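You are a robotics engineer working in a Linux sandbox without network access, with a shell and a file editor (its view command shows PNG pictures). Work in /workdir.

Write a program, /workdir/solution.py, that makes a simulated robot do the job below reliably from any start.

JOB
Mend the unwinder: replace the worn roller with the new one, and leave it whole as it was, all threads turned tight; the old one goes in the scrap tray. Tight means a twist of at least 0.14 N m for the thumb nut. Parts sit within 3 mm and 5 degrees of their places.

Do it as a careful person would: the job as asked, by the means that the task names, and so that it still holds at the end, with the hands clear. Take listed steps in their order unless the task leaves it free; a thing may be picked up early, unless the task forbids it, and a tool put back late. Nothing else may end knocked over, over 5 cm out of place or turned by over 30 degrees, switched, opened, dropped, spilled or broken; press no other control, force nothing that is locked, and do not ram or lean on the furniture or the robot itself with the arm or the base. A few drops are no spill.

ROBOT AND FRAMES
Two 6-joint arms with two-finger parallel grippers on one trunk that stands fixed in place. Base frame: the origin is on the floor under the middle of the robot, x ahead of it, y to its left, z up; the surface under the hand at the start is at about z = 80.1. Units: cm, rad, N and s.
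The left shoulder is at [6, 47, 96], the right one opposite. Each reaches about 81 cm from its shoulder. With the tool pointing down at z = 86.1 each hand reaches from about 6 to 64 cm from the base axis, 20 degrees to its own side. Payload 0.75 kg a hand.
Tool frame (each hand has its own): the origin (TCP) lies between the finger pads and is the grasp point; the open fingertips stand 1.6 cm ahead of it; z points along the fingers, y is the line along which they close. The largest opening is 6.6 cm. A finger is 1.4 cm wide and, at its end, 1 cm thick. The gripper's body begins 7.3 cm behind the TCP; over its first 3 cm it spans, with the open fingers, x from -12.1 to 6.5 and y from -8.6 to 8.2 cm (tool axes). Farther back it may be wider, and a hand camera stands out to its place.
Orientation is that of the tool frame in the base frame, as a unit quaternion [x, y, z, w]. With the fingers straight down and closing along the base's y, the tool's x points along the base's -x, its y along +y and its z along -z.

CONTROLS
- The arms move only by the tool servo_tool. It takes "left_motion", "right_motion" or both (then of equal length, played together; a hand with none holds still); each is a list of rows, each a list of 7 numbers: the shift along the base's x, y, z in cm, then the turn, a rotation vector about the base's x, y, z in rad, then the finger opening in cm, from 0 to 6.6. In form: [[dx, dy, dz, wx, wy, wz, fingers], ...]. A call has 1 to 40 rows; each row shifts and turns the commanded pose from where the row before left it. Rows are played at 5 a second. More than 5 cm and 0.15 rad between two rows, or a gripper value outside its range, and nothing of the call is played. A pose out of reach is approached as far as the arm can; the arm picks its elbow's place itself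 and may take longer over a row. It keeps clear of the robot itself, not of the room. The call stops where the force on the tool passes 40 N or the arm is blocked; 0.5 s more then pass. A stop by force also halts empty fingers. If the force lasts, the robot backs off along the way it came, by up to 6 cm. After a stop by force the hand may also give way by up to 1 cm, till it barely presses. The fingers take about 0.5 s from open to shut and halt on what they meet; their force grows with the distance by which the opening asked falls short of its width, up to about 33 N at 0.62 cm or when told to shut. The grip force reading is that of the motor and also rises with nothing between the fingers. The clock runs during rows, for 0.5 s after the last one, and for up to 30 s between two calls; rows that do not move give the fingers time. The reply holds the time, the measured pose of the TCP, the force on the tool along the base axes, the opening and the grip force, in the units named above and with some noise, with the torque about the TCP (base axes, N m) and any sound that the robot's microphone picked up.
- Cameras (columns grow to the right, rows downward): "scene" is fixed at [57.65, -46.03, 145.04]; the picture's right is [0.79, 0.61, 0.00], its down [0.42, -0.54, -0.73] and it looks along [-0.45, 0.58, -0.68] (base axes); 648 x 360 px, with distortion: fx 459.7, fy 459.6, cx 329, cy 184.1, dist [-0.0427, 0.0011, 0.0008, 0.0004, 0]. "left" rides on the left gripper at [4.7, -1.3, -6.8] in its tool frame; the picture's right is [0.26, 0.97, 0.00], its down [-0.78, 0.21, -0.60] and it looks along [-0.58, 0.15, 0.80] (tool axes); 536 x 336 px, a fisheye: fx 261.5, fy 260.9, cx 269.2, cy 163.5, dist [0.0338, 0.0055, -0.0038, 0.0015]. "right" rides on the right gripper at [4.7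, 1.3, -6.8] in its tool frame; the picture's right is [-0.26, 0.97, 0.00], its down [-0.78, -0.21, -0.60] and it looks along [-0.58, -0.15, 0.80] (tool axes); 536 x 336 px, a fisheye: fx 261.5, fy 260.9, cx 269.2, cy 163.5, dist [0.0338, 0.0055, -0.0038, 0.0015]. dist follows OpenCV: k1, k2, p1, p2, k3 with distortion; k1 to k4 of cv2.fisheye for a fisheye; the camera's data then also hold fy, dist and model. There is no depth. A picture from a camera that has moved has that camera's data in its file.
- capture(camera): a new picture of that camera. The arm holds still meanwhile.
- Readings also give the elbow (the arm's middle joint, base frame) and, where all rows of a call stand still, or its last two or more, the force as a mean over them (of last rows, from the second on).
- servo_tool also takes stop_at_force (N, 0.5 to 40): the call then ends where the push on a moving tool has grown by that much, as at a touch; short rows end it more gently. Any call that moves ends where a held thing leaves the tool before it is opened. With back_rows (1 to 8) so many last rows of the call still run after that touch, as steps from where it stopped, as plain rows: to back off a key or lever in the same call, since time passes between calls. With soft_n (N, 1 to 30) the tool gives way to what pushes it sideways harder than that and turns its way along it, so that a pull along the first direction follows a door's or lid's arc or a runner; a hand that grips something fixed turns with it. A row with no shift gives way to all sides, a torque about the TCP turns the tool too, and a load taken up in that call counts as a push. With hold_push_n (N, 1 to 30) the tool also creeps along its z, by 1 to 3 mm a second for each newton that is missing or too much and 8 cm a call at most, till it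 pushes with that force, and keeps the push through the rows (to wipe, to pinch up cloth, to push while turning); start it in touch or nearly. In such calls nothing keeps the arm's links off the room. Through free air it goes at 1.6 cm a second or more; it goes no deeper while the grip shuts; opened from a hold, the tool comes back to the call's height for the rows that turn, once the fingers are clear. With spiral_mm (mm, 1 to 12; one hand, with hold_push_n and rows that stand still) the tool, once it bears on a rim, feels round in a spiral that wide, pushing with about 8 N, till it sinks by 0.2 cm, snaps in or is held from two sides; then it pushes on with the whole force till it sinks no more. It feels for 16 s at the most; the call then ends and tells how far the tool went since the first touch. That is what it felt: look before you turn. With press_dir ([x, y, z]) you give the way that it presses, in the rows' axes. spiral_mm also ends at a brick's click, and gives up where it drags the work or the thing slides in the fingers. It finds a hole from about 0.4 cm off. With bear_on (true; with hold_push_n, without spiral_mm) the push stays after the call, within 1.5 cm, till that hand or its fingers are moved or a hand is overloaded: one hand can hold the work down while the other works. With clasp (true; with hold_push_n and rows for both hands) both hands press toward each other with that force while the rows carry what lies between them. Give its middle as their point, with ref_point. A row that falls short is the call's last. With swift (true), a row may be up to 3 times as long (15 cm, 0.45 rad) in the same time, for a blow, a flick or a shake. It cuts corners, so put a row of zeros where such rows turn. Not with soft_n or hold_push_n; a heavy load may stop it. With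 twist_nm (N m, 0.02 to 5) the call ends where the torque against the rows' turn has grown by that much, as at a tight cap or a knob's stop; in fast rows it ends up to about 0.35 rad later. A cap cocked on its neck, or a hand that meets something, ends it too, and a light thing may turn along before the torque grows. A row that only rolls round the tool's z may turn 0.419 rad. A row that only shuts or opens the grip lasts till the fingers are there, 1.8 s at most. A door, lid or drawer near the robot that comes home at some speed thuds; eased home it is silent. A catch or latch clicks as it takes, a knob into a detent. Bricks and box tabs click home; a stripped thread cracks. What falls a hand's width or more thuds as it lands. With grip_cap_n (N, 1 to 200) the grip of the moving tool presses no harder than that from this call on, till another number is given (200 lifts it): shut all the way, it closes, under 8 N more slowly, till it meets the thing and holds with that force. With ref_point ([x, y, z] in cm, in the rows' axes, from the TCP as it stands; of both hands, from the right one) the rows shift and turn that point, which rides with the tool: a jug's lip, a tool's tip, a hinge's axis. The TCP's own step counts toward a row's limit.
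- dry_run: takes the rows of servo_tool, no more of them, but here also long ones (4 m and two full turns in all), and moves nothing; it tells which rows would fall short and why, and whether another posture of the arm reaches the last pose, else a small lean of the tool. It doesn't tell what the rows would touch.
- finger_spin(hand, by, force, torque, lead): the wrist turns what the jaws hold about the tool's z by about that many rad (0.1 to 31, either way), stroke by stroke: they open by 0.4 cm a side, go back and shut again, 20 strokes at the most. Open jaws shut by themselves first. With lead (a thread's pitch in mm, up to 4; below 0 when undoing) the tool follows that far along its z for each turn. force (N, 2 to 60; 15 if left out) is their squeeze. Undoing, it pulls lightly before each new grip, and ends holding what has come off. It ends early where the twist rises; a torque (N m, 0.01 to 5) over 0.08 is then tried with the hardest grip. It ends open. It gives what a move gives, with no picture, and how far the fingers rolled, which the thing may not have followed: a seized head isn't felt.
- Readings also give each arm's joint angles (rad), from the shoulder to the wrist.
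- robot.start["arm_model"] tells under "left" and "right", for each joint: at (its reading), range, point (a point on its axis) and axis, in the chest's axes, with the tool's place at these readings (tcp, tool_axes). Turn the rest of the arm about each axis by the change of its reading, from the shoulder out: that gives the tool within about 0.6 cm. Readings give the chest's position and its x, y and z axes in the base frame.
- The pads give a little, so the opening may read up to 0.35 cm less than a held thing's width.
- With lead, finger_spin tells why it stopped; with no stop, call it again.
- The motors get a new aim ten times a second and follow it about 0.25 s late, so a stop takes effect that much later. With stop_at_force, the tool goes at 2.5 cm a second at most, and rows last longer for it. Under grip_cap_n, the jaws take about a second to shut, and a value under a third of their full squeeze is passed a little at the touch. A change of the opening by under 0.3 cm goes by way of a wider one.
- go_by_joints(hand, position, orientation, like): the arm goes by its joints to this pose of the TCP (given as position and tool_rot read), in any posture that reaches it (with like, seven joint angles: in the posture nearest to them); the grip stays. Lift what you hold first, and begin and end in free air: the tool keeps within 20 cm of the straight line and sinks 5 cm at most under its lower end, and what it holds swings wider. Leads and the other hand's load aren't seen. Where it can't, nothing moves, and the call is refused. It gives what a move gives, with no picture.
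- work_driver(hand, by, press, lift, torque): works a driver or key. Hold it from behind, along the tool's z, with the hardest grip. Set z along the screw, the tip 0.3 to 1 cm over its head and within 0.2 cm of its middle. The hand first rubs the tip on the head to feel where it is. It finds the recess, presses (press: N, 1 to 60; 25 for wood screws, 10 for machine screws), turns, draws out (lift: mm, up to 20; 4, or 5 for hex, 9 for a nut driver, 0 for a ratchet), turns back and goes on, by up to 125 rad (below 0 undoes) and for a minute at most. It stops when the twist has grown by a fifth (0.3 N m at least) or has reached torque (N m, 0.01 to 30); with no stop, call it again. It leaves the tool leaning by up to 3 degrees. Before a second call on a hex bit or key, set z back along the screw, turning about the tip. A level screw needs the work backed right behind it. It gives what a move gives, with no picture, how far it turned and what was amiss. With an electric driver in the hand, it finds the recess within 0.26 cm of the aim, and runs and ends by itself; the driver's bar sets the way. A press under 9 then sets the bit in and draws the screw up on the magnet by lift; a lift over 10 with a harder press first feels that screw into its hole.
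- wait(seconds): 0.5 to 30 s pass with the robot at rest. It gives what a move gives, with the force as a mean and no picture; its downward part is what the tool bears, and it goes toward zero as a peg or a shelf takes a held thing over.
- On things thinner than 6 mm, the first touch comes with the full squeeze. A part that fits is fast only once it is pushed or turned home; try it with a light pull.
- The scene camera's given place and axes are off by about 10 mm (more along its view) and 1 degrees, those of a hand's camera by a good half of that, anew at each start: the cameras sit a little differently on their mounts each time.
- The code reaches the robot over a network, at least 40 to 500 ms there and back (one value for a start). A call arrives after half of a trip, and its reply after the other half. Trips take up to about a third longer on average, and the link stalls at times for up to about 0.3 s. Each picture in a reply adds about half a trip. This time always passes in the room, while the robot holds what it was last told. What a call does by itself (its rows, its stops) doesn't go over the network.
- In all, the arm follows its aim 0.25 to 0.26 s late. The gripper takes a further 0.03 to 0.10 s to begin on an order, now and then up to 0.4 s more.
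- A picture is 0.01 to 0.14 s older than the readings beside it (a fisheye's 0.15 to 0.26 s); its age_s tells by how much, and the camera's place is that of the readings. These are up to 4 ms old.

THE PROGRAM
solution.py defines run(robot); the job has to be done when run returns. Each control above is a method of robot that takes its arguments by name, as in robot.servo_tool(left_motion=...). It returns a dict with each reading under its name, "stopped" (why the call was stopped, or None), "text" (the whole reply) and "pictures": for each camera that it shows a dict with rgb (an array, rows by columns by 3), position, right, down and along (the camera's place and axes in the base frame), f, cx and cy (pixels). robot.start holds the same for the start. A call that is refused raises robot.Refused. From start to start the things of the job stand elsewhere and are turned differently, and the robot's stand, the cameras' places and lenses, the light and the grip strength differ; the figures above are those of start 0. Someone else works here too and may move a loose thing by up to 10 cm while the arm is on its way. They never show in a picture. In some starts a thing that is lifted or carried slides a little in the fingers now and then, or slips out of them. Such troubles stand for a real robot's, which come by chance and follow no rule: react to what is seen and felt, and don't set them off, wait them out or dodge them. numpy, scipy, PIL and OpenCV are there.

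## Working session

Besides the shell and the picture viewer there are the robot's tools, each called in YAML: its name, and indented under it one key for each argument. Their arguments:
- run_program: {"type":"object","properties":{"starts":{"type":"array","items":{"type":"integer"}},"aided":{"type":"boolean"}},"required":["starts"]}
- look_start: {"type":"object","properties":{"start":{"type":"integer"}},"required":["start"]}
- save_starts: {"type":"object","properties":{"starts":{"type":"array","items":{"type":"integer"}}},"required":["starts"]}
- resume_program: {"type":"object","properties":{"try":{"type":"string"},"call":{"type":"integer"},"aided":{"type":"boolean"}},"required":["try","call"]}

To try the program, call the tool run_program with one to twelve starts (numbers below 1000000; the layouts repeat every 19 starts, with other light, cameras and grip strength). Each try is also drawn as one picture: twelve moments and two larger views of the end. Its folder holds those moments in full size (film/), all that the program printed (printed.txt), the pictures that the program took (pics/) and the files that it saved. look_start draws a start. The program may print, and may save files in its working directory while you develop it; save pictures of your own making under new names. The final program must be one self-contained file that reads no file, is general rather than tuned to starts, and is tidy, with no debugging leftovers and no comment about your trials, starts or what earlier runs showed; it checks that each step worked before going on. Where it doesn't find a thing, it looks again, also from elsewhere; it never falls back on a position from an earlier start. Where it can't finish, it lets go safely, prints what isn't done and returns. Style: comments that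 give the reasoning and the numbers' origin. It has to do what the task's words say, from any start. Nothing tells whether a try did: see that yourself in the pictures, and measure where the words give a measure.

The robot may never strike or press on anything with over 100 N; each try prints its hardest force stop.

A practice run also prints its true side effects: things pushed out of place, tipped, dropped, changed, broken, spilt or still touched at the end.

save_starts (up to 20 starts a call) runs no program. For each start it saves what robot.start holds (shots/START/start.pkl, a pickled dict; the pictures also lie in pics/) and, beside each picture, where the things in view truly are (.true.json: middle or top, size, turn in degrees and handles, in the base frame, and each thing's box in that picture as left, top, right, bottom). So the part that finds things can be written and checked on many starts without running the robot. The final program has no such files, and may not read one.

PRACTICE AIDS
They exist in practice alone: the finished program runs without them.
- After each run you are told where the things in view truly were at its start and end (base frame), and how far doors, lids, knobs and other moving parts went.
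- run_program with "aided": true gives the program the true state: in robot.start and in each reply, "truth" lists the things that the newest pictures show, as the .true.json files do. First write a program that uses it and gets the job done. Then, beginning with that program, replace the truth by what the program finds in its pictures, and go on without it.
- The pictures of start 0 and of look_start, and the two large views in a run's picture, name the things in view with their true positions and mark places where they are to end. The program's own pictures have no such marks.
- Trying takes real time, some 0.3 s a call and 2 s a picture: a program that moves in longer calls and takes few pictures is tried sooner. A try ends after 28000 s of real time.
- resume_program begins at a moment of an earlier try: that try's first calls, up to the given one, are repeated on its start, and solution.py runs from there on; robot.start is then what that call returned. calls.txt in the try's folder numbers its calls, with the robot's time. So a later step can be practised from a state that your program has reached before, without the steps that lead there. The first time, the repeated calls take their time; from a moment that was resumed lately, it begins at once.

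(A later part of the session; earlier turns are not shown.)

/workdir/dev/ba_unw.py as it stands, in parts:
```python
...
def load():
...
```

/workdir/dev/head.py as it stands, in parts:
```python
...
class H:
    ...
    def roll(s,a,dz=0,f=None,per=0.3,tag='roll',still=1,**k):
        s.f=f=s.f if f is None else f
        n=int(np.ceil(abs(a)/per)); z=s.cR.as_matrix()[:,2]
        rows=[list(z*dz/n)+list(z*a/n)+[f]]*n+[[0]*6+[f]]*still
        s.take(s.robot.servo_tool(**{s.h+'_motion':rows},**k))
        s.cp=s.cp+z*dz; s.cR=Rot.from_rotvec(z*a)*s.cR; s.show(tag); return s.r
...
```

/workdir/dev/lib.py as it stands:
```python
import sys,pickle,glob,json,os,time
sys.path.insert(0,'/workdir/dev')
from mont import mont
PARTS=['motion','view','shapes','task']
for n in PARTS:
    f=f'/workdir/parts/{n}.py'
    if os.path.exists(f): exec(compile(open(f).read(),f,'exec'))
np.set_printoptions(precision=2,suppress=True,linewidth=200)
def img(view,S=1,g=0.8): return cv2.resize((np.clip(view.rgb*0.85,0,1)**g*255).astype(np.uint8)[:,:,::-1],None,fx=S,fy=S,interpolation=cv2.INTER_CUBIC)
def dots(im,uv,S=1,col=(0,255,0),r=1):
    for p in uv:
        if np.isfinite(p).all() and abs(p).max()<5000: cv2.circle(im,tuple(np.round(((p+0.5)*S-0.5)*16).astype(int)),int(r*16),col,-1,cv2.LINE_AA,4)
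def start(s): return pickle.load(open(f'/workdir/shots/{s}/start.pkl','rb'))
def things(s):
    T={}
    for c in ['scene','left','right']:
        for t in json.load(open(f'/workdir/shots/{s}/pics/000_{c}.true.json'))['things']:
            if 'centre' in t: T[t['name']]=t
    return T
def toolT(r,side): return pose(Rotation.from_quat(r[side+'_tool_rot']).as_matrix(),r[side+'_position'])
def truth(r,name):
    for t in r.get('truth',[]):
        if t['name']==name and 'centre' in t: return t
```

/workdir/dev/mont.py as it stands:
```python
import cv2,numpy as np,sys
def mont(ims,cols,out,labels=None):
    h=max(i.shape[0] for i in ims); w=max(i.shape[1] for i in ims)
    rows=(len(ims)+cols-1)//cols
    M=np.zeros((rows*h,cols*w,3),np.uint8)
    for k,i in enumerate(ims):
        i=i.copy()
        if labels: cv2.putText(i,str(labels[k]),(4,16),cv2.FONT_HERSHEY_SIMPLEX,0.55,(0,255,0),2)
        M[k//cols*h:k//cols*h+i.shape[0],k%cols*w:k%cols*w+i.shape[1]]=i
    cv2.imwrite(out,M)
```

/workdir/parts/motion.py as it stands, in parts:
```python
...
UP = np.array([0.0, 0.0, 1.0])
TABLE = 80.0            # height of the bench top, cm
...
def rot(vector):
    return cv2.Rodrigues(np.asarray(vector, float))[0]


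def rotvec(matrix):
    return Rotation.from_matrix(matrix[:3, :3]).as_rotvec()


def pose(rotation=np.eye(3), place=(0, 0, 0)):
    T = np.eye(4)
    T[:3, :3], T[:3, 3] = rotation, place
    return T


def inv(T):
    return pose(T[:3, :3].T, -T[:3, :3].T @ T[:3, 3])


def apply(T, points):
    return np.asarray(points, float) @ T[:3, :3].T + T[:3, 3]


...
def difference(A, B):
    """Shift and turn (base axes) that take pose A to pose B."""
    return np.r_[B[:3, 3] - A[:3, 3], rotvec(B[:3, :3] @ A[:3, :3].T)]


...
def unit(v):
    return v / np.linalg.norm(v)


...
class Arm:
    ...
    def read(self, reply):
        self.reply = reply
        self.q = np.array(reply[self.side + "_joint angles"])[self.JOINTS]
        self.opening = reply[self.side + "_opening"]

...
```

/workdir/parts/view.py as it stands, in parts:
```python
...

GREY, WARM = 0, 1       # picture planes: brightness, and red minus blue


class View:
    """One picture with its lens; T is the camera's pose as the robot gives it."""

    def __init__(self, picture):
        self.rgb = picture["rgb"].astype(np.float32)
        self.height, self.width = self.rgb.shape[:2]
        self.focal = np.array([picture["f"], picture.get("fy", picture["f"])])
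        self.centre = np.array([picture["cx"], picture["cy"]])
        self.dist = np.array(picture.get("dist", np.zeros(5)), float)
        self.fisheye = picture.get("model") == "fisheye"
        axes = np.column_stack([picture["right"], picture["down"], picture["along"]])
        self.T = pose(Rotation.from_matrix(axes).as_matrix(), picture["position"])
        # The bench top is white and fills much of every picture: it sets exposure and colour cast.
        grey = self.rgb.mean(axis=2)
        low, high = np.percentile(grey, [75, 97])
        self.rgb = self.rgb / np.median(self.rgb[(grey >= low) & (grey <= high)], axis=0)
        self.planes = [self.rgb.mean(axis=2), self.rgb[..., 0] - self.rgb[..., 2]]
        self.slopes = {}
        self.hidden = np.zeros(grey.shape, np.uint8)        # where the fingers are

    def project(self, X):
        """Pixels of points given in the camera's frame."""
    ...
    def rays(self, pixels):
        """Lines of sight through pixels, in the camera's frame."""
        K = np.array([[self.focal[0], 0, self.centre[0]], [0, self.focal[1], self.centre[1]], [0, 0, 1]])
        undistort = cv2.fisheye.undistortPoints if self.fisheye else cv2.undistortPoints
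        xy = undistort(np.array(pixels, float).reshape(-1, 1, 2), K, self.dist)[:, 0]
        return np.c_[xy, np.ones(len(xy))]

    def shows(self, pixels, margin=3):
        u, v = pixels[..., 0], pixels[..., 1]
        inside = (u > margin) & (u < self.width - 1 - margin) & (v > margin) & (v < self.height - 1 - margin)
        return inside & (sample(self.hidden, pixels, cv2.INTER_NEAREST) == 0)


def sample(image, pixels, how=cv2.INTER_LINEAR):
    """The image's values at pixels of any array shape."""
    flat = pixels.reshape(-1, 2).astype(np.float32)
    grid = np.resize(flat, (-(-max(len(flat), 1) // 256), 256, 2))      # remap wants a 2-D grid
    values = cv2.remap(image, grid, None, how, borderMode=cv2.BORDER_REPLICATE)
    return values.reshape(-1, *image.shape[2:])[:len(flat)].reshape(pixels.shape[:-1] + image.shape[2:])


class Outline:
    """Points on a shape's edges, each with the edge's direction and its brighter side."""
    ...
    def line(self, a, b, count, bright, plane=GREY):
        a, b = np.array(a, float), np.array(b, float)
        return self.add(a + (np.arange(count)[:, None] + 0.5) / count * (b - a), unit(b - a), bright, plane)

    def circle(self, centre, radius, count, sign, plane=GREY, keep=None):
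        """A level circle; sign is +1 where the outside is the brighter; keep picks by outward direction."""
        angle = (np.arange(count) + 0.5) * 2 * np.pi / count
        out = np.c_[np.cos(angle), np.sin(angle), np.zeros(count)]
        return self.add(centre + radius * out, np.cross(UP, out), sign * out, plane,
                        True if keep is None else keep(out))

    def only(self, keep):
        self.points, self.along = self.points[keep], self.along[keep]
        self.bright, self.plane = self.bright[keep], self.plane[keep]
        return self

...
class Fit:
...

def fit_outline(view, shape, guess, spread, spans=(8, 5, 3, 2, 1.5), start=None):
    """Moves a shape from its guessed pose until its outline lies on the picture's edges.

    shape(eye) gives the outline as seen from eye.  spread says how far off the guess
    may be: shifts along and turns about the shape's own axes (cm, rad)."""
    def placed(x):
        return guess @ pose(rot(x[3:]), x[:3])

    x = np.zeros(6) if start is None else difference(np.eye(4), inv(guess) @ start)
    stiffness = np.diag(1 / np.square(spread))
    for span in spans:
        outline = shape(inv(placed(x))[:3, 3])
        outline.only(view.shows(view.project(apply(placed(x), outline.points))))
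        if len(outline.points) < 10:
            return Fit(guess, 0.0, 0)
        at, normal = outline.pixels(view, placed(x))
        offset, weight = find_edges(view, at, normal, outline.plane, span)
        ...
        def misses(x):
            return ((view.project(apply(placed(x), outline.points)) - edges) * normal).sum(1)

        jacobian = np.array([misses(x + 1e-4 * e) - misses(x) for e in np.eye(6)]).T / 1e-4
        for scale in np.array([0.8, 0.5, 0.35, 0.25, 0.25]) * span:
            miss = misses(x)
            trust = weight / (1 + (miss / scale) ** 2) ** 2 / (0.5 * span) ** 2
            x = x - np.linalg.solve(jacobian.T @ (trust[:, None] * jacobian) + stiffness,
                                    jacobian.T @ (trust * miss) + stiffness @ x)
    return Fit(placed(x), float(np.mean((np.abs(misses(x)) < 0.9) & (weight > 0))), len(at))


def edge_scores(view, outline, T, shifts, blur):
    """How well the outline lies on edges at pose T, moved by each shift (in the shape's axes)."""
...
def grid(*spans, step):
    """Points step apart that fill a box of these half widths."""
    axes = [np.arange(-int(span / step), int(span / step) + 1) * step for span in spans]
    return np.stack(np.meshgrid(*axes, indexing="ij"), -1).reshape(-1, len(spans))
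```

View /workdir/view/a.png

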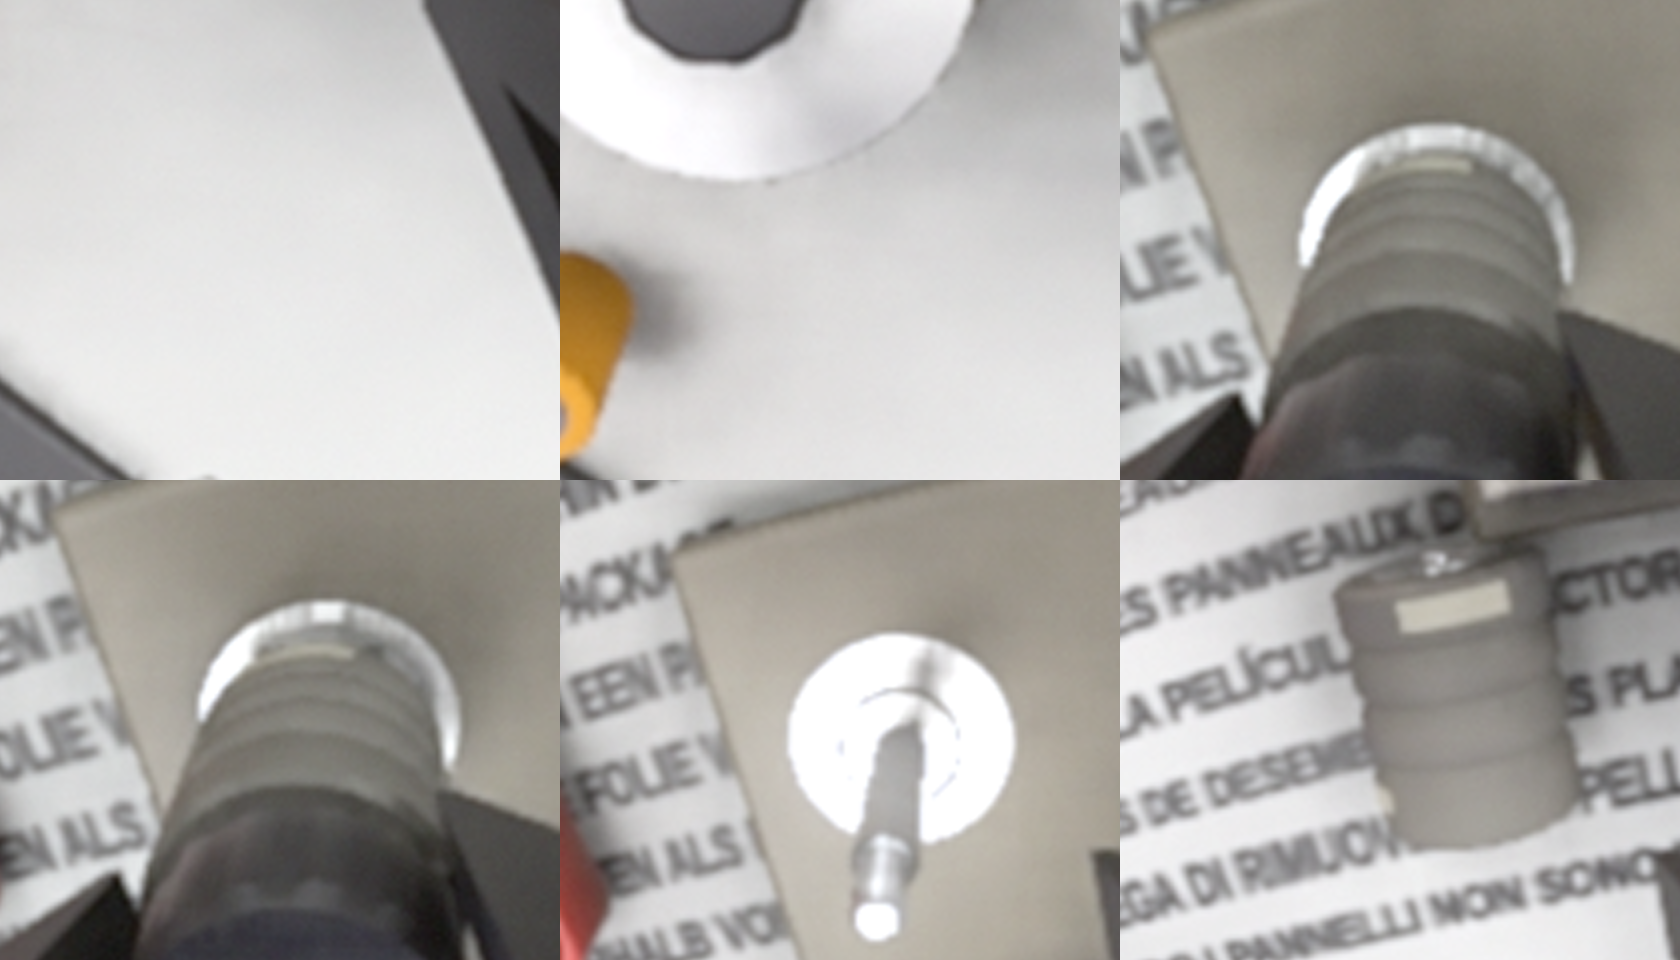

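```bash
cd /workdir && python3 - <<'E'
s=open('parts/view.py').read()
s=s.replace("GREY, WARM = 0, 1       # picture planes: brightness, and red minus blue",
"GREY, WARM, RED = 0, 1, 2       # picture planes: brightness, green minus blue, red minus green")
s=s.replace("self.planes = [self.rgb.mean(axis=2), self.rgb[..., 0] - self.rgb[..., 2]]",
"red, green, blue = np.moveaxis(self.rgb, 2, 0)\n        self.planes = [(red + green + blue) / 3, green - blue, red - green]")
s=s.replace("# where the fingers are","# where the fingers and their load are")
s=s.replace('''

def sample(''','''
    def on_level(self, pixel, z):
        """The point at height z that a pixel shows."""
        ray = self.T[:3, :3] @ self.rays([pixel])[0]
        return self.T[:3, 3] + ray * (z - self.T[2, 3]) / min(ray[2], -0.05)

    def from_above(self, z):
        """The picture laid flat on the level z over the grid CHART, and where it shows anything."""
        X = apply(inv(self.T), np.dstack([CHART, np.full(CHART.shape[:2], z)]))
        pixels = self.project(X)
        return sample(self.rgb, pixels), self.shows(pixels) & (X[..., 2] > 0.3 * np.linalg.norm(X, axis=2))

    def scale(self, place):
        """Pixels per cm at a place."""
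        return self.focal[0] / np.linalg.norm(place - self.T[:3, 3])

    def hide(self, pixels):
        area = np.zeros_like(self.hidden)
        cv2.fillPoly(area, [np.round(pixels).astype(np.int32)], 1)
        self.hidden |= cv2.dilate(area, np.ones((7, 7), np.uint8))


def sample(''')
s=s.replace('''

class View:''','''
CELL = 0.2                      # cm; CHART covers all that the hands can reach of the bench
CHART = np.stack(np.meshgrid(np.arange(14, 72, CELL), np.arange(-40, 40, CELL), indexing="ij"), -1)


class View:''')
s=s.replace('''    def only(self, keep):''','''    def cylinder(self, top, radius, height, eye, count, sign, plane=GREY):
        """The silhouette of an upright cylinder: a rim shows where just one of its two faces does."""
        offset = eye - top
        for centre, face in ((top, offset[2] > 0), (top - height * UP, offset[2] < -height)):
            self.circle(centre, radius, count, sign, plane, lambda out: (out @ offset > radius) != face)
        if np.hypot(*offset[:2]) > radius:
            for side in (-1, 1):
                out = rot(side * np.arccos(radius / np.hypot(*offset[:2])) * UP) @ unit(offset * [1, 1, 0])
                self.line(top + radius * out, top + radius * out - height * UP,
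                          int(0.1 * count * height / radius), sign * out, plane)
        return self

    def wall(self, a, b, height, eye, count, sign, plane=GREY):
        """The silhouette of a box's wall from a to b (outside to the right): its foot if the eye sees it, else its top."""
        a, b = np.append(a, 0.0), np.append(b, 0.0)
        out = np.cross(unit(b - a), UP)
        level = 0.0 if (eye - a) @ out > 0 else height
        return self.line(a + level * UP, b + level * UP, count, sign * out, plane)

    def not_behind(self, eye, top, radius, height):
        """Drops the points that an upright cylinder hides."""
        sight, start = eye - self.points, self.points - top
        enter, leave = np.sort(np.clip([(-height - start[:, 2]) / sight[:, 2], -start[:, 2] / sight[:, 2]], 0, 1), 0)
        nearest = np.clip(-(start * sight)[:, :2].sum(1) / (sight[:, :2] ** 2).sum(1), enter, leave)
        gap = np.linalg.norm((start + nearest[:, None] * sight)[:, :2], axis=1)
        return self.only((leave < enter + 1e-6) | (gap > radius))

    def only(self, keep):''')
s+='''

def locate(view, shape, guesses, box, spread):
    """Finds a shape near one of the guessed poses (base frame): a search through the box, then a fit."""
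    scale = view.scale(guesses[0][:3, 3])
    blur = float(np.clip(round(0.2 * scale), 1.5, 4))
    shifts, best = grid(*box, step=1.2 * blur / scale), (-np.inf, None, None)
    for guess in guesses:
        T = inv(view.T) @ guess
        scores = edge_scores(view, shape(inv(T)[:3, 3]), T, shifts, blur)
        if scores.max() > best[0]:
            best = scores.max(), T, T @ pose(place=shifts[scores.argmax()])
    fit = fit_outline(view, shape, best[1], spread, (2 + 1.5 * blur, 1.5 + blur, 3, 2, 1.5), best[2])
    fit.T = view.T @ fit.T
    return fit
'''
open('parts/view.py','w').write(s)
E
cat > parts/shapes.py <<'E'


# ---------------------------------------------------------------------------
# The things of the job.  All measures are in cm and were taken from hand pictures.
# ---------------------------------------------------------------------------

# A finger, in the tool frame with the jaws shut: the two corners of its tip, a point
# up its inner far edge and one up its outer near edge.
FINGER = np.array([[0.93, 0.01, 1.6], [-0.10, -0.01, 1.6], [-2.29, 0.59, -4.5], [1.49, 1.52, -1.5]])

# The unwinder's frame: origin on the bench under the spindle, y along the plate toward the label roll.
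PLATE = np.array([[7.3, 12.3], [-3.71, 12.3], [-3.71, -2.7], [7.3, -2.7]])
PLATE_TOP = 1.5
ROLL = np.array([2.98, 8.19, 5.93])     # middle of the label roll's top
ROLL_RADIUS = 3.29
STUD_TIP = 7.35
ROLLER_SEATED = 6.0                     # height of a roller's top on the spindle
NUT_TIGHT, NUT_LOOSE = 7.5, 8.1         # height of the nut's top: screwed home, and resting on the stud's plain tip

TRAY = np.array([[4.8, 4.2], [-4.8, 4.2], [-4.8, -4.2], [4.8, -4.2]])
TRAY_RIM, TRAY_FLOOR = 2.4, 0.4


def finger_corners(opening):
    return [(FINGER + [0, opening / 2, 0]) * [1, side, 1] for side in (-1, 1)]


def finger_outline(opening):
    outline = Outline()
    for side, (near, far, inner, outer) in zip((-1, 1), finger_corners(opening)):
        outline.line(near + 0.15 * (far - near), near + 0.85 * (far - near), 8, [0, -side, 1])
        outline.line(far + 0.04 * (inner - far), inner, 24, [-1, -side, 0])
        outline.line(near + 0.05 * (outer - near), outer, 20, [1, 0.3 * side, 1])
    return outline


def unwinder_outline(eye):
    """The edges that are there whatever sits on the spindle."""
    def facing(centre, radius):
        return lambda out: out @ (eye - centre) > radius

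    axis = ROLL * [1, 1, 0]
    outline = Outline()
    outline.wall(PLATE[0], PLATE[1], PLATE_TOP, eye, 22, +1)
    outline.wall(PLATE[1], PLATE[2], PLATE_TOP, eye, 36, +1)
    outline.wall(PLATE[2], [3.0, -2.7], PLATE_TOP, eye, 18, +1)         # beyond lies the peel plate
    outline.circle(ROLL, ROLL_RADIUS, 40, -1)
    outline.circle(axis + 1.655 * UP, 3.784, 40, +1, keep=facing(axis, 3.8))        # black disc under the roll
    outline.circle(axis + 1.93 * UP, ROLL_RADIUS, 36, -1, keep=facing(axis, 4.0))
    outline.circle(1.68 * UP, 1.676, 36, -1)                            # bright flange at the spindle's foot
    outline.not_behind(eye, ROLL - 0.1 * UP, ROLL_RADIUS - 0.1, 3.8)
    outline.not_behind(eye, axis + 1.9 * UP, 3.7, 0.2)
    outline.not_behind(eye, ROLL + 0.7 * UP, 1.3, 0.7)
    outline.not_behind(eye, NUT_LOOSE * UP, 1.55, 6.1)
    return outline.cylinder(ROLL + 0.63 * UP, 1.26, 0.63, eye, 20, +1)              # black hub


def tray_outline(eye):
    outline = Outline()
    for a, b in zip(TRAY, np.roll(TRAY, -1, 0)):
        outline.wall(a + 0.12 * (b - a), b + 0.12 * (a - b), TRAY_RIM, eye, 16, -1, RED)    # the corners are round
    return outline


class Part:
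    """A round part.  Its frame has its origin in the middle of its top and z along its axis."""

    def __init__(self, name, radius, height, bite, sign, plane):
        self.name, self.radius, self.height = name, radius, height
        self.bite = bite                # how far the fingertips reach down its side
        self.sign, self.plane = sign, plane
        self.T = None                   # where it was last seen

    def outline(self, eye):
        outline = Outline().cylinder(np.zeros(3), self.radius, self.height, eye, 36, self.sign, self.plane)
        if self.name == "nut" and eye[2] > 0:
            outline.circle(np.zeros(3), 0.554, 24, -1, WARM)        # its brass insert
        return outline

    def hull(self):
        rim = Outline().circle(np.zeros(3), self.radius, 24, 1).points
        return np.r_[rim, rim - self.height * UP]


def standing(x, y, z=TABLE, yaw=0.0):
    return pose(rot(yaw * UP), (x, y, z))


def peaks(score, count, least):
    """The places on CHART of the highest local maxima."""
    rows, columns = np.nonzero((score == ndimage.maximum_filter(score, 15)) & (score > least))
    order = np.argsort(-score[rows, columns])[:count]
    return CHART[rows[order], columns[order]]


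def ring_mean(chart, inner, outer):
    distance = np.linalg.norm(grid(outer, outer, step=CELL), axis=1)
    kernel = ((distance >= inner) & (distance <= outer)).reshape(int(np.sqrt(len(distance))), -1)
    return cv2.filter2D(chart.astype(np.float32), -1, kernel / kernel.sum())


def best_fit(fits, match, count):
    fits = [fit for fit in fits if fit.match >= match and fit.count >= count]
    return max(fits, key=lambda fit: fit.match * np.sqrt(fit.count), default=None)


def find_unwinder(view, spread):
    """Looks all over the picture for the label roll (a dark hub on plain white), then for the plate round it."""
    rgb, seen = view.from_above(TABLE + ROLL[2])
    white = np.where(seen, np.minimum(rgb.min(axis=2), 0.9), 0.5)
    score = ring_mean(white, 1.9, 2.8) - ring_mean(np.where(seen, rgb.max(axis=2), 1), 0, 0.8)
    fits = []
    for x, y in peaks(score, 4, 0.2):
        guesses = [standing(x, y, TABLE, yaw) @ pose(place=ROLL * [-1, -1, 0]) for yaw in np.arange(0, 2 * np.pi, 0.07)]
        fits.append(locate(view, unwinder_outline, guesses, (0.5, 0.5, 0.5), spread))
    return best_fit(fits, 0.6, 70)


def find_tray(view, spread):
    """Looks all over the picture for a red patch with the tray's outline."""
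    rgb, seen = view.from_above(TABLE + TRAY_RIM / 2)
    red, green, blue = np.moveaxis(rgb, 2, 0)
    score = ring_mean(seen & (red - green > 0.2) & (green - blue < 0.3 * (red - green)), 0, 5)
    guesses = np.arange(0, np.pi, 0.15)
    return best_fit([locate(view, tray_outline, [standing(x, y, TABLE, yaw) for yaw in guesses], (2, 2, 0), spread)
                     for x, y in peaks(score, 3, 0.3)], 0.6, 24)
E
cat > /tmp/t.py <<'E'
exec(open('/workdir/dev/lib.py').read())
ims=[]
for s in range(19):
    d=start(s); T=things(s); v=View(d['pictures']['scene']); t=time.time()
    f=find_unwinder(v,[2,2,1,.02,.02,.1]); t1=time.time(); g=find_tray(v,[2,2,.3,.02,.02,.2]); t2=time.time()
    o=f'{s} '
    if f: o+=f"U {f.match:.2f} {f.count} {f.T[:3,3]-[*T['thumb nut']['centre'][:2],80]} {np.degrees(rotvec(f.T))}"
    if g: o+=f" T {g.match:.2f} {g.count} {g.T[:3,3]-[*T['scrap tray']['centre'][:2],80]} {(np.degrees(rotvec(g.T))[2]-T['scrap tray']['yaw']+90)%180-90:.0f}"
    print(o,round(t1-t,1),round(t2-t1,1))
E
export OMP_NUM_THREADS=1 OPENBLAS_NUM_THREADS=1; python3 /tmp/t.py
```

```text
0 U 0.84 173 [ 0.14 -0.21 -0.76] [-0.03  0.31  0.14] 1.8 0.3
1 U 0.88 186 [-0.65  0.38  0.51] [0.35 0.17 0.46] T 0.75 64 [-1.07  0.4   0.11] 1 1.9 0.1
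2 U 0.91 138 [-2.16 -0.56 -0.72] [ 0.59 -0.17 -0.68] T 0.75 64 [-2.25 -0.51 -0.22] -0 1.9 0.3
3 U 0.94 177 [-0.27 -1.24 -0.7 ] [-0.66  0.83 -0.93] 1.8 0.2
4 U 0.93 149 [0.07 1.38 0.39] [0.15 0.59 0.19] T 0.67 64 [-0.54  0.94 -0.12] -2 2.5 0.1
5 U 0.87 182 [ 1.63 -2.05 -0.31] [-0.96 -0.43 -1.06] T 0.75 64 [ 1.07 -2.1  -0.01] -1 1.8 0.1
6 U 0.91 182 [0.43 2.89 0.15] [ 0.77 -0.29 -1.49] T 0.75 64 [-0.48  2.72  0.  ] -1 2.0 0.3
7 U 0.92 181 [-0.82 -0.1  -1.04] [-0.15  0.16 -0.73] 2.4 0.3
8 U 0.94 178 [-1.   -1.87 -0.21] [-0.93  0.19  0.09] T 0.61 64 [-1.5  -1.97 -0.12] -2 2.0 0.3
9 U 0.92 190 [ 2.57 -0.35 -0.39] [-0.78 -1.09  0.6 ] T 0.88 64 [ 2.49 -0.54 -0.14] 1 3.1 0.4
10 U 0.95 180 [ 1.87  1.78 -3.03] [-0.19 -0.19 -0.68] 2.8 0.2
11 U 0.94 183 [0.61 0.49 0.76] [-0.12  0.4  -0.12] T 0.75 64 [0.15 0.61 0.08] -1 3.1 0.2
12 U 0.84 180 [0.09 1.39 1.73] [-0.12  0.32 -1.45] T 1.00 64 [-1.92  1.34 -0.35] -1 3.0 0.5
13 U 0.68 173 [4.41 0.7  0.55] [ 0.64 -0.19 30.85] T 0.75 64 [-0.54  1.47 -0.11] 3 2.1 0.3
14 U 0.83 191 [ 2.05 -2.01 -0.85] [-0.46 -0.49  2.46] T 0.75 64 [ 1.77 -1.81 -0.18] 3 2.1 0.3
15 U 0.90 182 [-0.87 -1.32  0.86] [-0.64  0.33 -0.74] T 0.72 64 [-1.8  -1.43  0.11] -0 2.8 0.2
16 U 0.77 171 [-0.62  0.83 -0.72] [ 0.47  0.19 -0.17] 3.3 0.4
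17 U 0.80 177 [1.72 2.34 0.67] [0.84 0.36 1.35] T 0.84 64 [ 2.56  2.59 -0.04] -0 3.0 0.4
18 U 0.94 170 [ 0.55  0.35 -0.13] [-0.81 -0.12  0.  ] 2.6 0.4
```

```bash
cd /workdir && cat > /tmp/t.py <<'E'
exec(open('/workdir/dev/lib.py').read())
P,items=pickle.load(open('dev/unw.pkl','rb')); items={it['tag']:it for it in items}
ims=[]
for run,idx in (('0',0),('0',4),('9',0),('25',0),('30',0),('9',2)):
    L=pickle.load(open(f'runs/008_start{run}/log.pkl','rb')); tag,r,side=L[idx][:3]; it=items[run+tag]
    v=View(r['pictures'][side]); v.T=it['U']@inv(it['fit']); t=truth(r,'scrap tray'); T=standing(*t['centre'][:2],80,np.radians(t['yaw']))
    C=inv(v.T)@T; at=tray_outline(inv(C)[:3,3]).pixels(v,C)[0]; im=img(v,3); dots(im,at,3,r=2)
    c=(at.mean(0)*3).astype(int); im=cv2.copyMakeBorder(im,250,250,250,250,0); ims.append(im[c[1]:c[1]+500,c[0]:c[0]+500])
mont(ims,3,'view/a.png')
E
python3 /tmp/t.py
```

```text
(no output)
```

View /workdir/view/a.png

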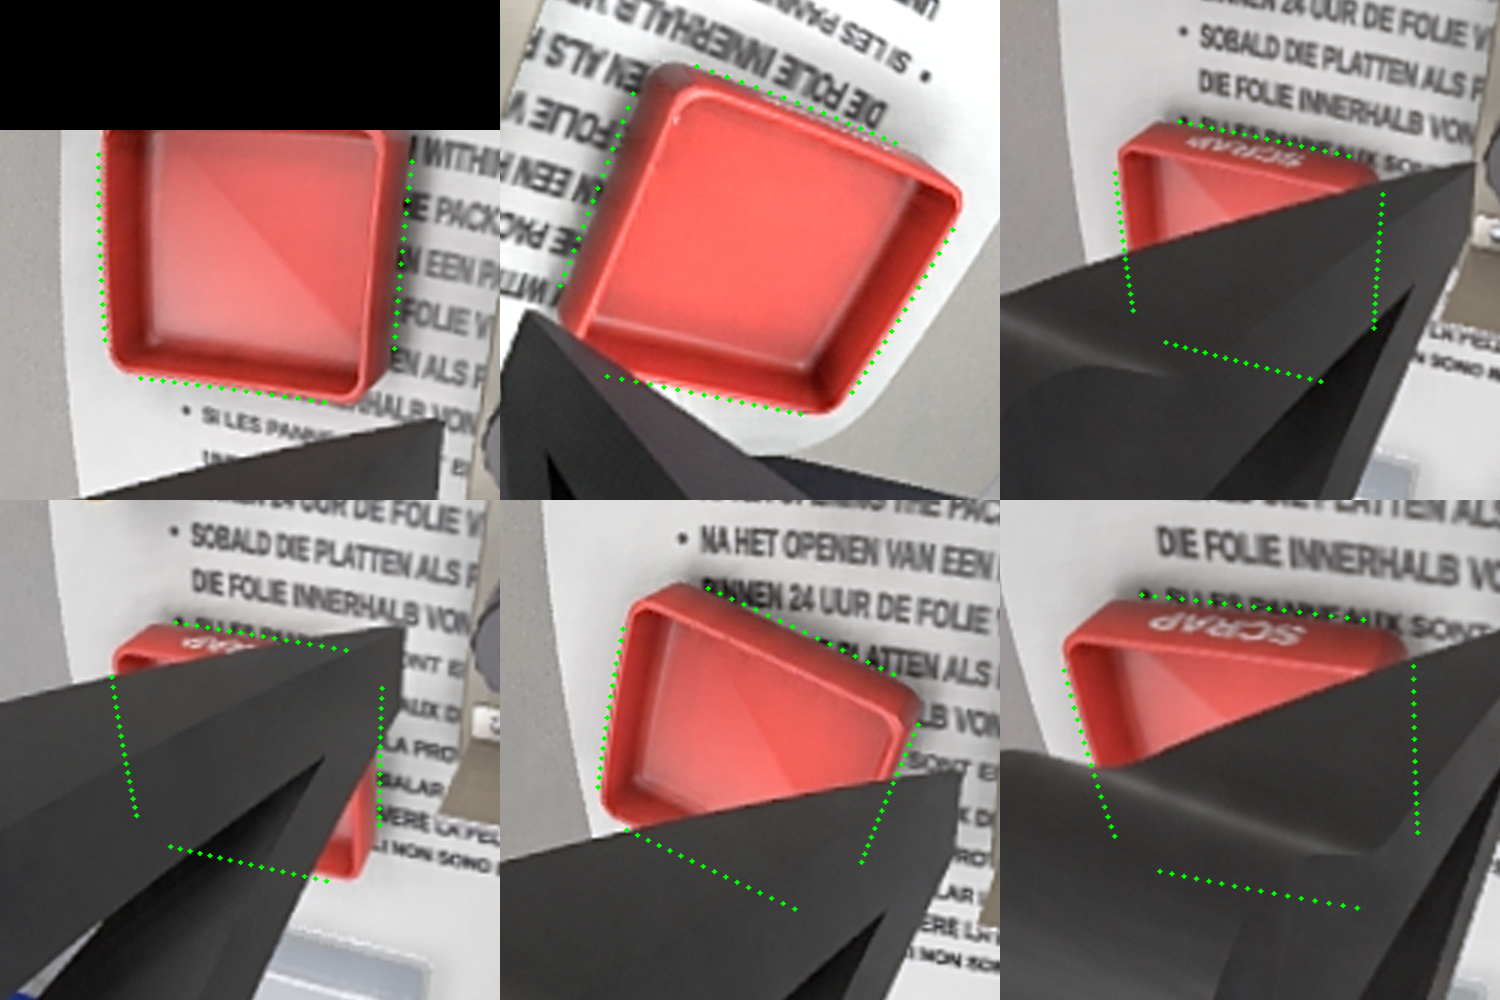

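```bash
cd /workdir && python3 - <<'E'
s=open('parts/view.py').read()
s=s.replace("def fit_outline(view, shape, guess, spread, spans=(8, 5, 3, 2, 1.5), start=None):","def fit_outline(view, shape, guess, spread, spans, start, slop):")
s=s.replace("    may be: shifts along and turns about the shape's own axes (cm, rad).\"\"\"","    may be: shifts along and turns about the shape's own axes (cm, rad).  Edges are sought\n    within spans (px), round by round, and count as met within slop (px).\"\"\"")
s=s.replace("x = np.zeros(6) if start is None else difference(np.eye(4), inv(guess) @ start)","x = difference(np.eye(4), inv(guess) @ start)")
s=s.replace("(np.abs(misses(x)) < 0.9)","(np.abs(misses(x)) < slop)")
i=s.index("def locate(")
s=s[:i]+'''def locate(view, shape, guesses, box, spread, slop=0.0, tries=1):
    """Finds a shape near one of the guessed poses (base frame): a search through the box, then a fit.

    slop (cm) is how much the real edges may differ from the shape's."""
    scale = view.scale(guesses[0][:3, 3])
    blur = float(np.clip(round(0.2 * scale), 1.5, 4))
    shifts, starts = grid(*box, step=1.2 * blur / scale), []
    for guess in guesses:
        T = inv(view.T) @ guess
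        scores = edge_scores(view, shape(inv(T)[:3, 3]), T, shifts, blur)
        starts.append((scores.max(), T, T @ pose(place=shifts[scores.argmax()])))
    slop = max(0.9, slop * scale)
    spans = np.maximum([2 + 1.5 * blur, 1.5 + blur, 3, 2, 1.5], 1.3 * slop)
    fit = max((fit_outline(view, shape, T, spread, spans, start, slop)
               for _, T, start in sorted(starts, key=lambda start: -start[0])[:tries]),
              key=lambda fit: fit.match * fit.count)
    fit.T = view.T @ fit.T
    return fit
'''
open('parts/view.py','w').write(s)
s=open('parts/shapes.py').read()
s=s.replace("TRAY = np.array([[4.8, 4.2], [-4.8, 4.2], [-4.8, -4.2], [4.8, -4.2]])","TRAY = np.array([[4.7, 4.1], [-4.7, 4.1], [-4.7, -4.1], [4.7, -4.1]])")
s=s.replace("(2, 2, 0), spread)","(2, 2, 0), spread, 0.25)").replace("(0.5, 0.5, 0.5), spread))","(0.5, 0.5, 0.5), spread, tries=4))").replace("np.arange(0, 2 * np.pi, 0.07)","np.arange(0, 2 * np.pi, 0.1)").replace("peaks(score, 4, 0.2)","peaks(score, 3, 0.2)")
s+='''

def find_part(view, part, spread, level=TABLE):
    """Looks all over the picture for a part that stands on the level."""
    rgb, seen = view.from_above(level + part.height * (1.0 if part.name == "nut" else 0.6))
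    red, green, blue = np.moveaxis(rgb, 2, 0)
    if part.name == "nut":
        score = ring_mean(seen * (green - blue), 0.3, 0.6) - 2 * ring_mean(seen * np.abs(green - blue), 0.9, 1.3)
        score *= ring_mean(seen & (green < 0.5), 0.8, 1.2)
        places = peaks(score, 4, 0.02)
    elif part.name == "new roller":
        places = peaks(ring_mean(seen & (green - blue > 0.12) & (red - green > 0.12) & (green > 1.6 * blue), 0, 1.6), 4, 0.3)
    else:
        places = peaks(ring_mean(seen & (rgb.max(axis=2) < 0.6) & (np.ptp(rgb, axis=2) < 0.1), 0, 1.6), 8, 0.5)
    return best_fit([locate(view, part.outline, [standing(x, y, level + part.height)], (1.2, 1.2, 0), spread, 0.08)
                     for x, y in places], 0.6, 20)
'''
open('parts/shapes.py','w').write(s)
E
cat > /tmp/t.py <<'E'
exec(open('/workdir/dev/lib.py').read())
new=Part('new roller',1.5,4,2,-1,WARM)
for s in range(19):
    d=start(s); T=things(s); v=View(d['pictures']['scene']); t=time.time()
    f=find_unwinder(v,[2,2,1,.02,.02,.1]); t1=time.time(); g=find_tray(v,[2,2,.3,.02,.02,.2]); t2=time.time(); h=find_part(v,new,[2,2,.3,.02,.02,.2])
    o=f'{s} '
    if f: o+=f"U {f.match:.2f} {f.count} {f.T[:3,3]-[*T['thumb nut']['centre'][:2],80]} {np.degrees(rotvec(f.T))[2]:.0f}"
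    if g: o+=f" T {g.match:.2f} {g.count} {g.T[:3,3]-[*T['scrap tray']['centre'][:2],80]} {(np.degrees(rotvec(g.T))[2]-T['scrap tray']['yaw']+90)%180-90:.0f}"
    if h: o+=f" N {h.match:.2f} {h.count} {h.T[:3,3]-[*T['new roller']['centre'][:2],84]}"
    print(o,round(t1-t,1),round(t2-t1,1))
E
export OMP_NUM_THREADS=1 OPENBLAS_NUM_THREADS=1; python3 /tmp/t.py
```

```text
0 U 0.84 173 [ 0.14 -0.21 -0.76] 0 2.4 0.5
1 U 0.88 186 [-0.65  0.38  0.51] 0 T 0.77 64 [-0.98  0.27 -0.16] 1 N 0.70 54 [-0.85  0.38 -0.03] 2.0 0.2
2 U 0.91 138 [-2.16 -0.56 -0.72] -1 T 1.00 64 [-2.16 -0.05 -0.09] -0 N 0.69 54 [-2.08 -0.15 -0.02] 1.6 0.3
3 U 0.94 177 [-0.27 -1.24 -0.7 ] -1 T 1.00 64 [-0.47 -1.31 -0.25] -1 N 0.67 54 [-0.2  -1.23 -0.01] 1.3 0.2
4 U 0.93 149 [0.07 1.38 0.39] 0 T 0.95 64 [-0.3   0.93 -0.2 ] 1 N 1.00 54 [-0.37  1.05 -0.05] 1.3 0.1
5 U 0.87 182 [ 1.63 -2.05 -0.31] -1 T 0.89 64 [ 1.25 -2.06  0.14] -2 N 0.72 54 [ 1.65 -1.89 -0.03] 1.3 0.1
6 U 0.91 183 [0.44 2.89 0.15] -1 T 0.75 64 [-0.32  2.74  0.13] -1 N 0.74 54 [ 0.2   2.92 -0.03] 1.3 0.2
7 U 0.94 181 [-0.64 -0.05 -1.17] 0 T 1.00 64 [-1.38 -0.6  -0.21] -0 N 0.76 54 [-1.24 -0.55 -0.04] 1.3 0.2
8 U 0.94 178 [-1.   -1.87 -0.21] 0 T 0.89 64 [-1.21 -2.02 -0.19] -0 N 0.67 54 [-1.   -1.65 -0.02] 1.3 0.2
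9 U 0.96 190 [ 2.5  -0.35 -0.39] 0 T 1.00 64 [ 2.55 -0.53 -0.13] -1 N 0.74 54 [ 2.33 -0.42 -0.02] 2.1 0.5
10 U 0.96 180 [ 1.9   1.81 -3.08] -1 N 0.67 54 [ 0.53  0.85 -0.  ] 2.0 0.2
11 U 0.94 183 [0.61 0.49 0.76] -0 N 0.98 54 [-0.    0.75 -0.02] 2.0 0.2
12 U 0.84 180 [0.09 1.39 1.73] -1 T 1.00 64 [-1.57  1.36  0.15] -1 N 1.00 54 [-0.85  1.58 -0.12] 1.6 0.3
13 U 0.83 171 [-0.18  1.16  0.25] 2 T 1.00 64 [-0.29  1.45 -0.06] 1 N 1.00 54 [-0.2   0.99 -0.03] 2.2 0.3
14  T 1.00 64 [ 1.74 -1.76 -0.12] 2 N 0.70 54 [ 1.86 -1.89 -0.  ] 2.1 0.4
15 U 0.90 182 [-0.87 -1.32  0.86] -1 T 0.75 64 [-1.75 -1.58 -0.16] -0 N 0.76 54 [-1.65 -1.33 -0.02] 2.2 0.2
16 U 0.77 171 [-0.58  0.8  -0.68] -0 2.3 0.4
17 U 0.81 177 [1.69 2.32 0.69] 1 T 0.86 64 [2.4  2.54 0.12] 0 N 1.00 54 [ 2.26  2.6  -0.1 ] 2.2 0.5
18 U 0.94 170 [ 0.55  0.35 -0.13] 0 T 1.00 64 [ 0.24  0.13 -0.31] 0 N 0.72 54 [ 0.24  0.23 -0.02] 2.0 0.6
```

```bash
cd /workdir && cat > /tmp/t.py <<'E'
exec(open('/workdir/dev/lib.py').read())
new=Part('new roller',1.5,4,2,-1,WARM); ims=[]
for s in (0,10,11,14,16,3):
    d=start(s); T=things(s); v=View(d['pictures']['scene'])
    im=img(v,4); c=v.project(apply(inv(v.T),[T['thumb nut']['centre']]))[0]
    for shape,G,box,sp,slop in ((tray_outline,[standing(*T['scrap tray']['centre'][:2],80,np.radians(T['scrap tray']['yaw']))],(3,3,0),[2,2,.3,.02,.02,.2],.25),(new.outline,[standing(*T['new roller']['centre'][:2],84)],(3,3,0),[2,2,.3,.02,.02,.2],.08)):
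        f=locate(v,shape,G,box,sp,slop); C=inv(v.T)@f.T; dots(im,shape(inv(C)[:3,3]).pixels(v,C)[0],4,r=1.5); print(s,f.match,f.count)
    c=(c*4).astype(int); im=cv2.copyMakeBorder(im,400,400,400,400,0); ims.append(im[c[1]+150:c[1]+750,c[0]:c[0]+800])
mont(ims,2,'view/a.png')
E
python3 /tmp/t.py
```

```text
0 0.5 64
0 0.5 54
10 0.5 64
10 0.5555555555555556 54
11 0.59375 64
11 1.0 54
14 1.0 64
14 0.6666666666666666 54
16 0.5 64
16 0.5370370370370371 54
3 1.0 64
3 0.7222222222222222 54
```

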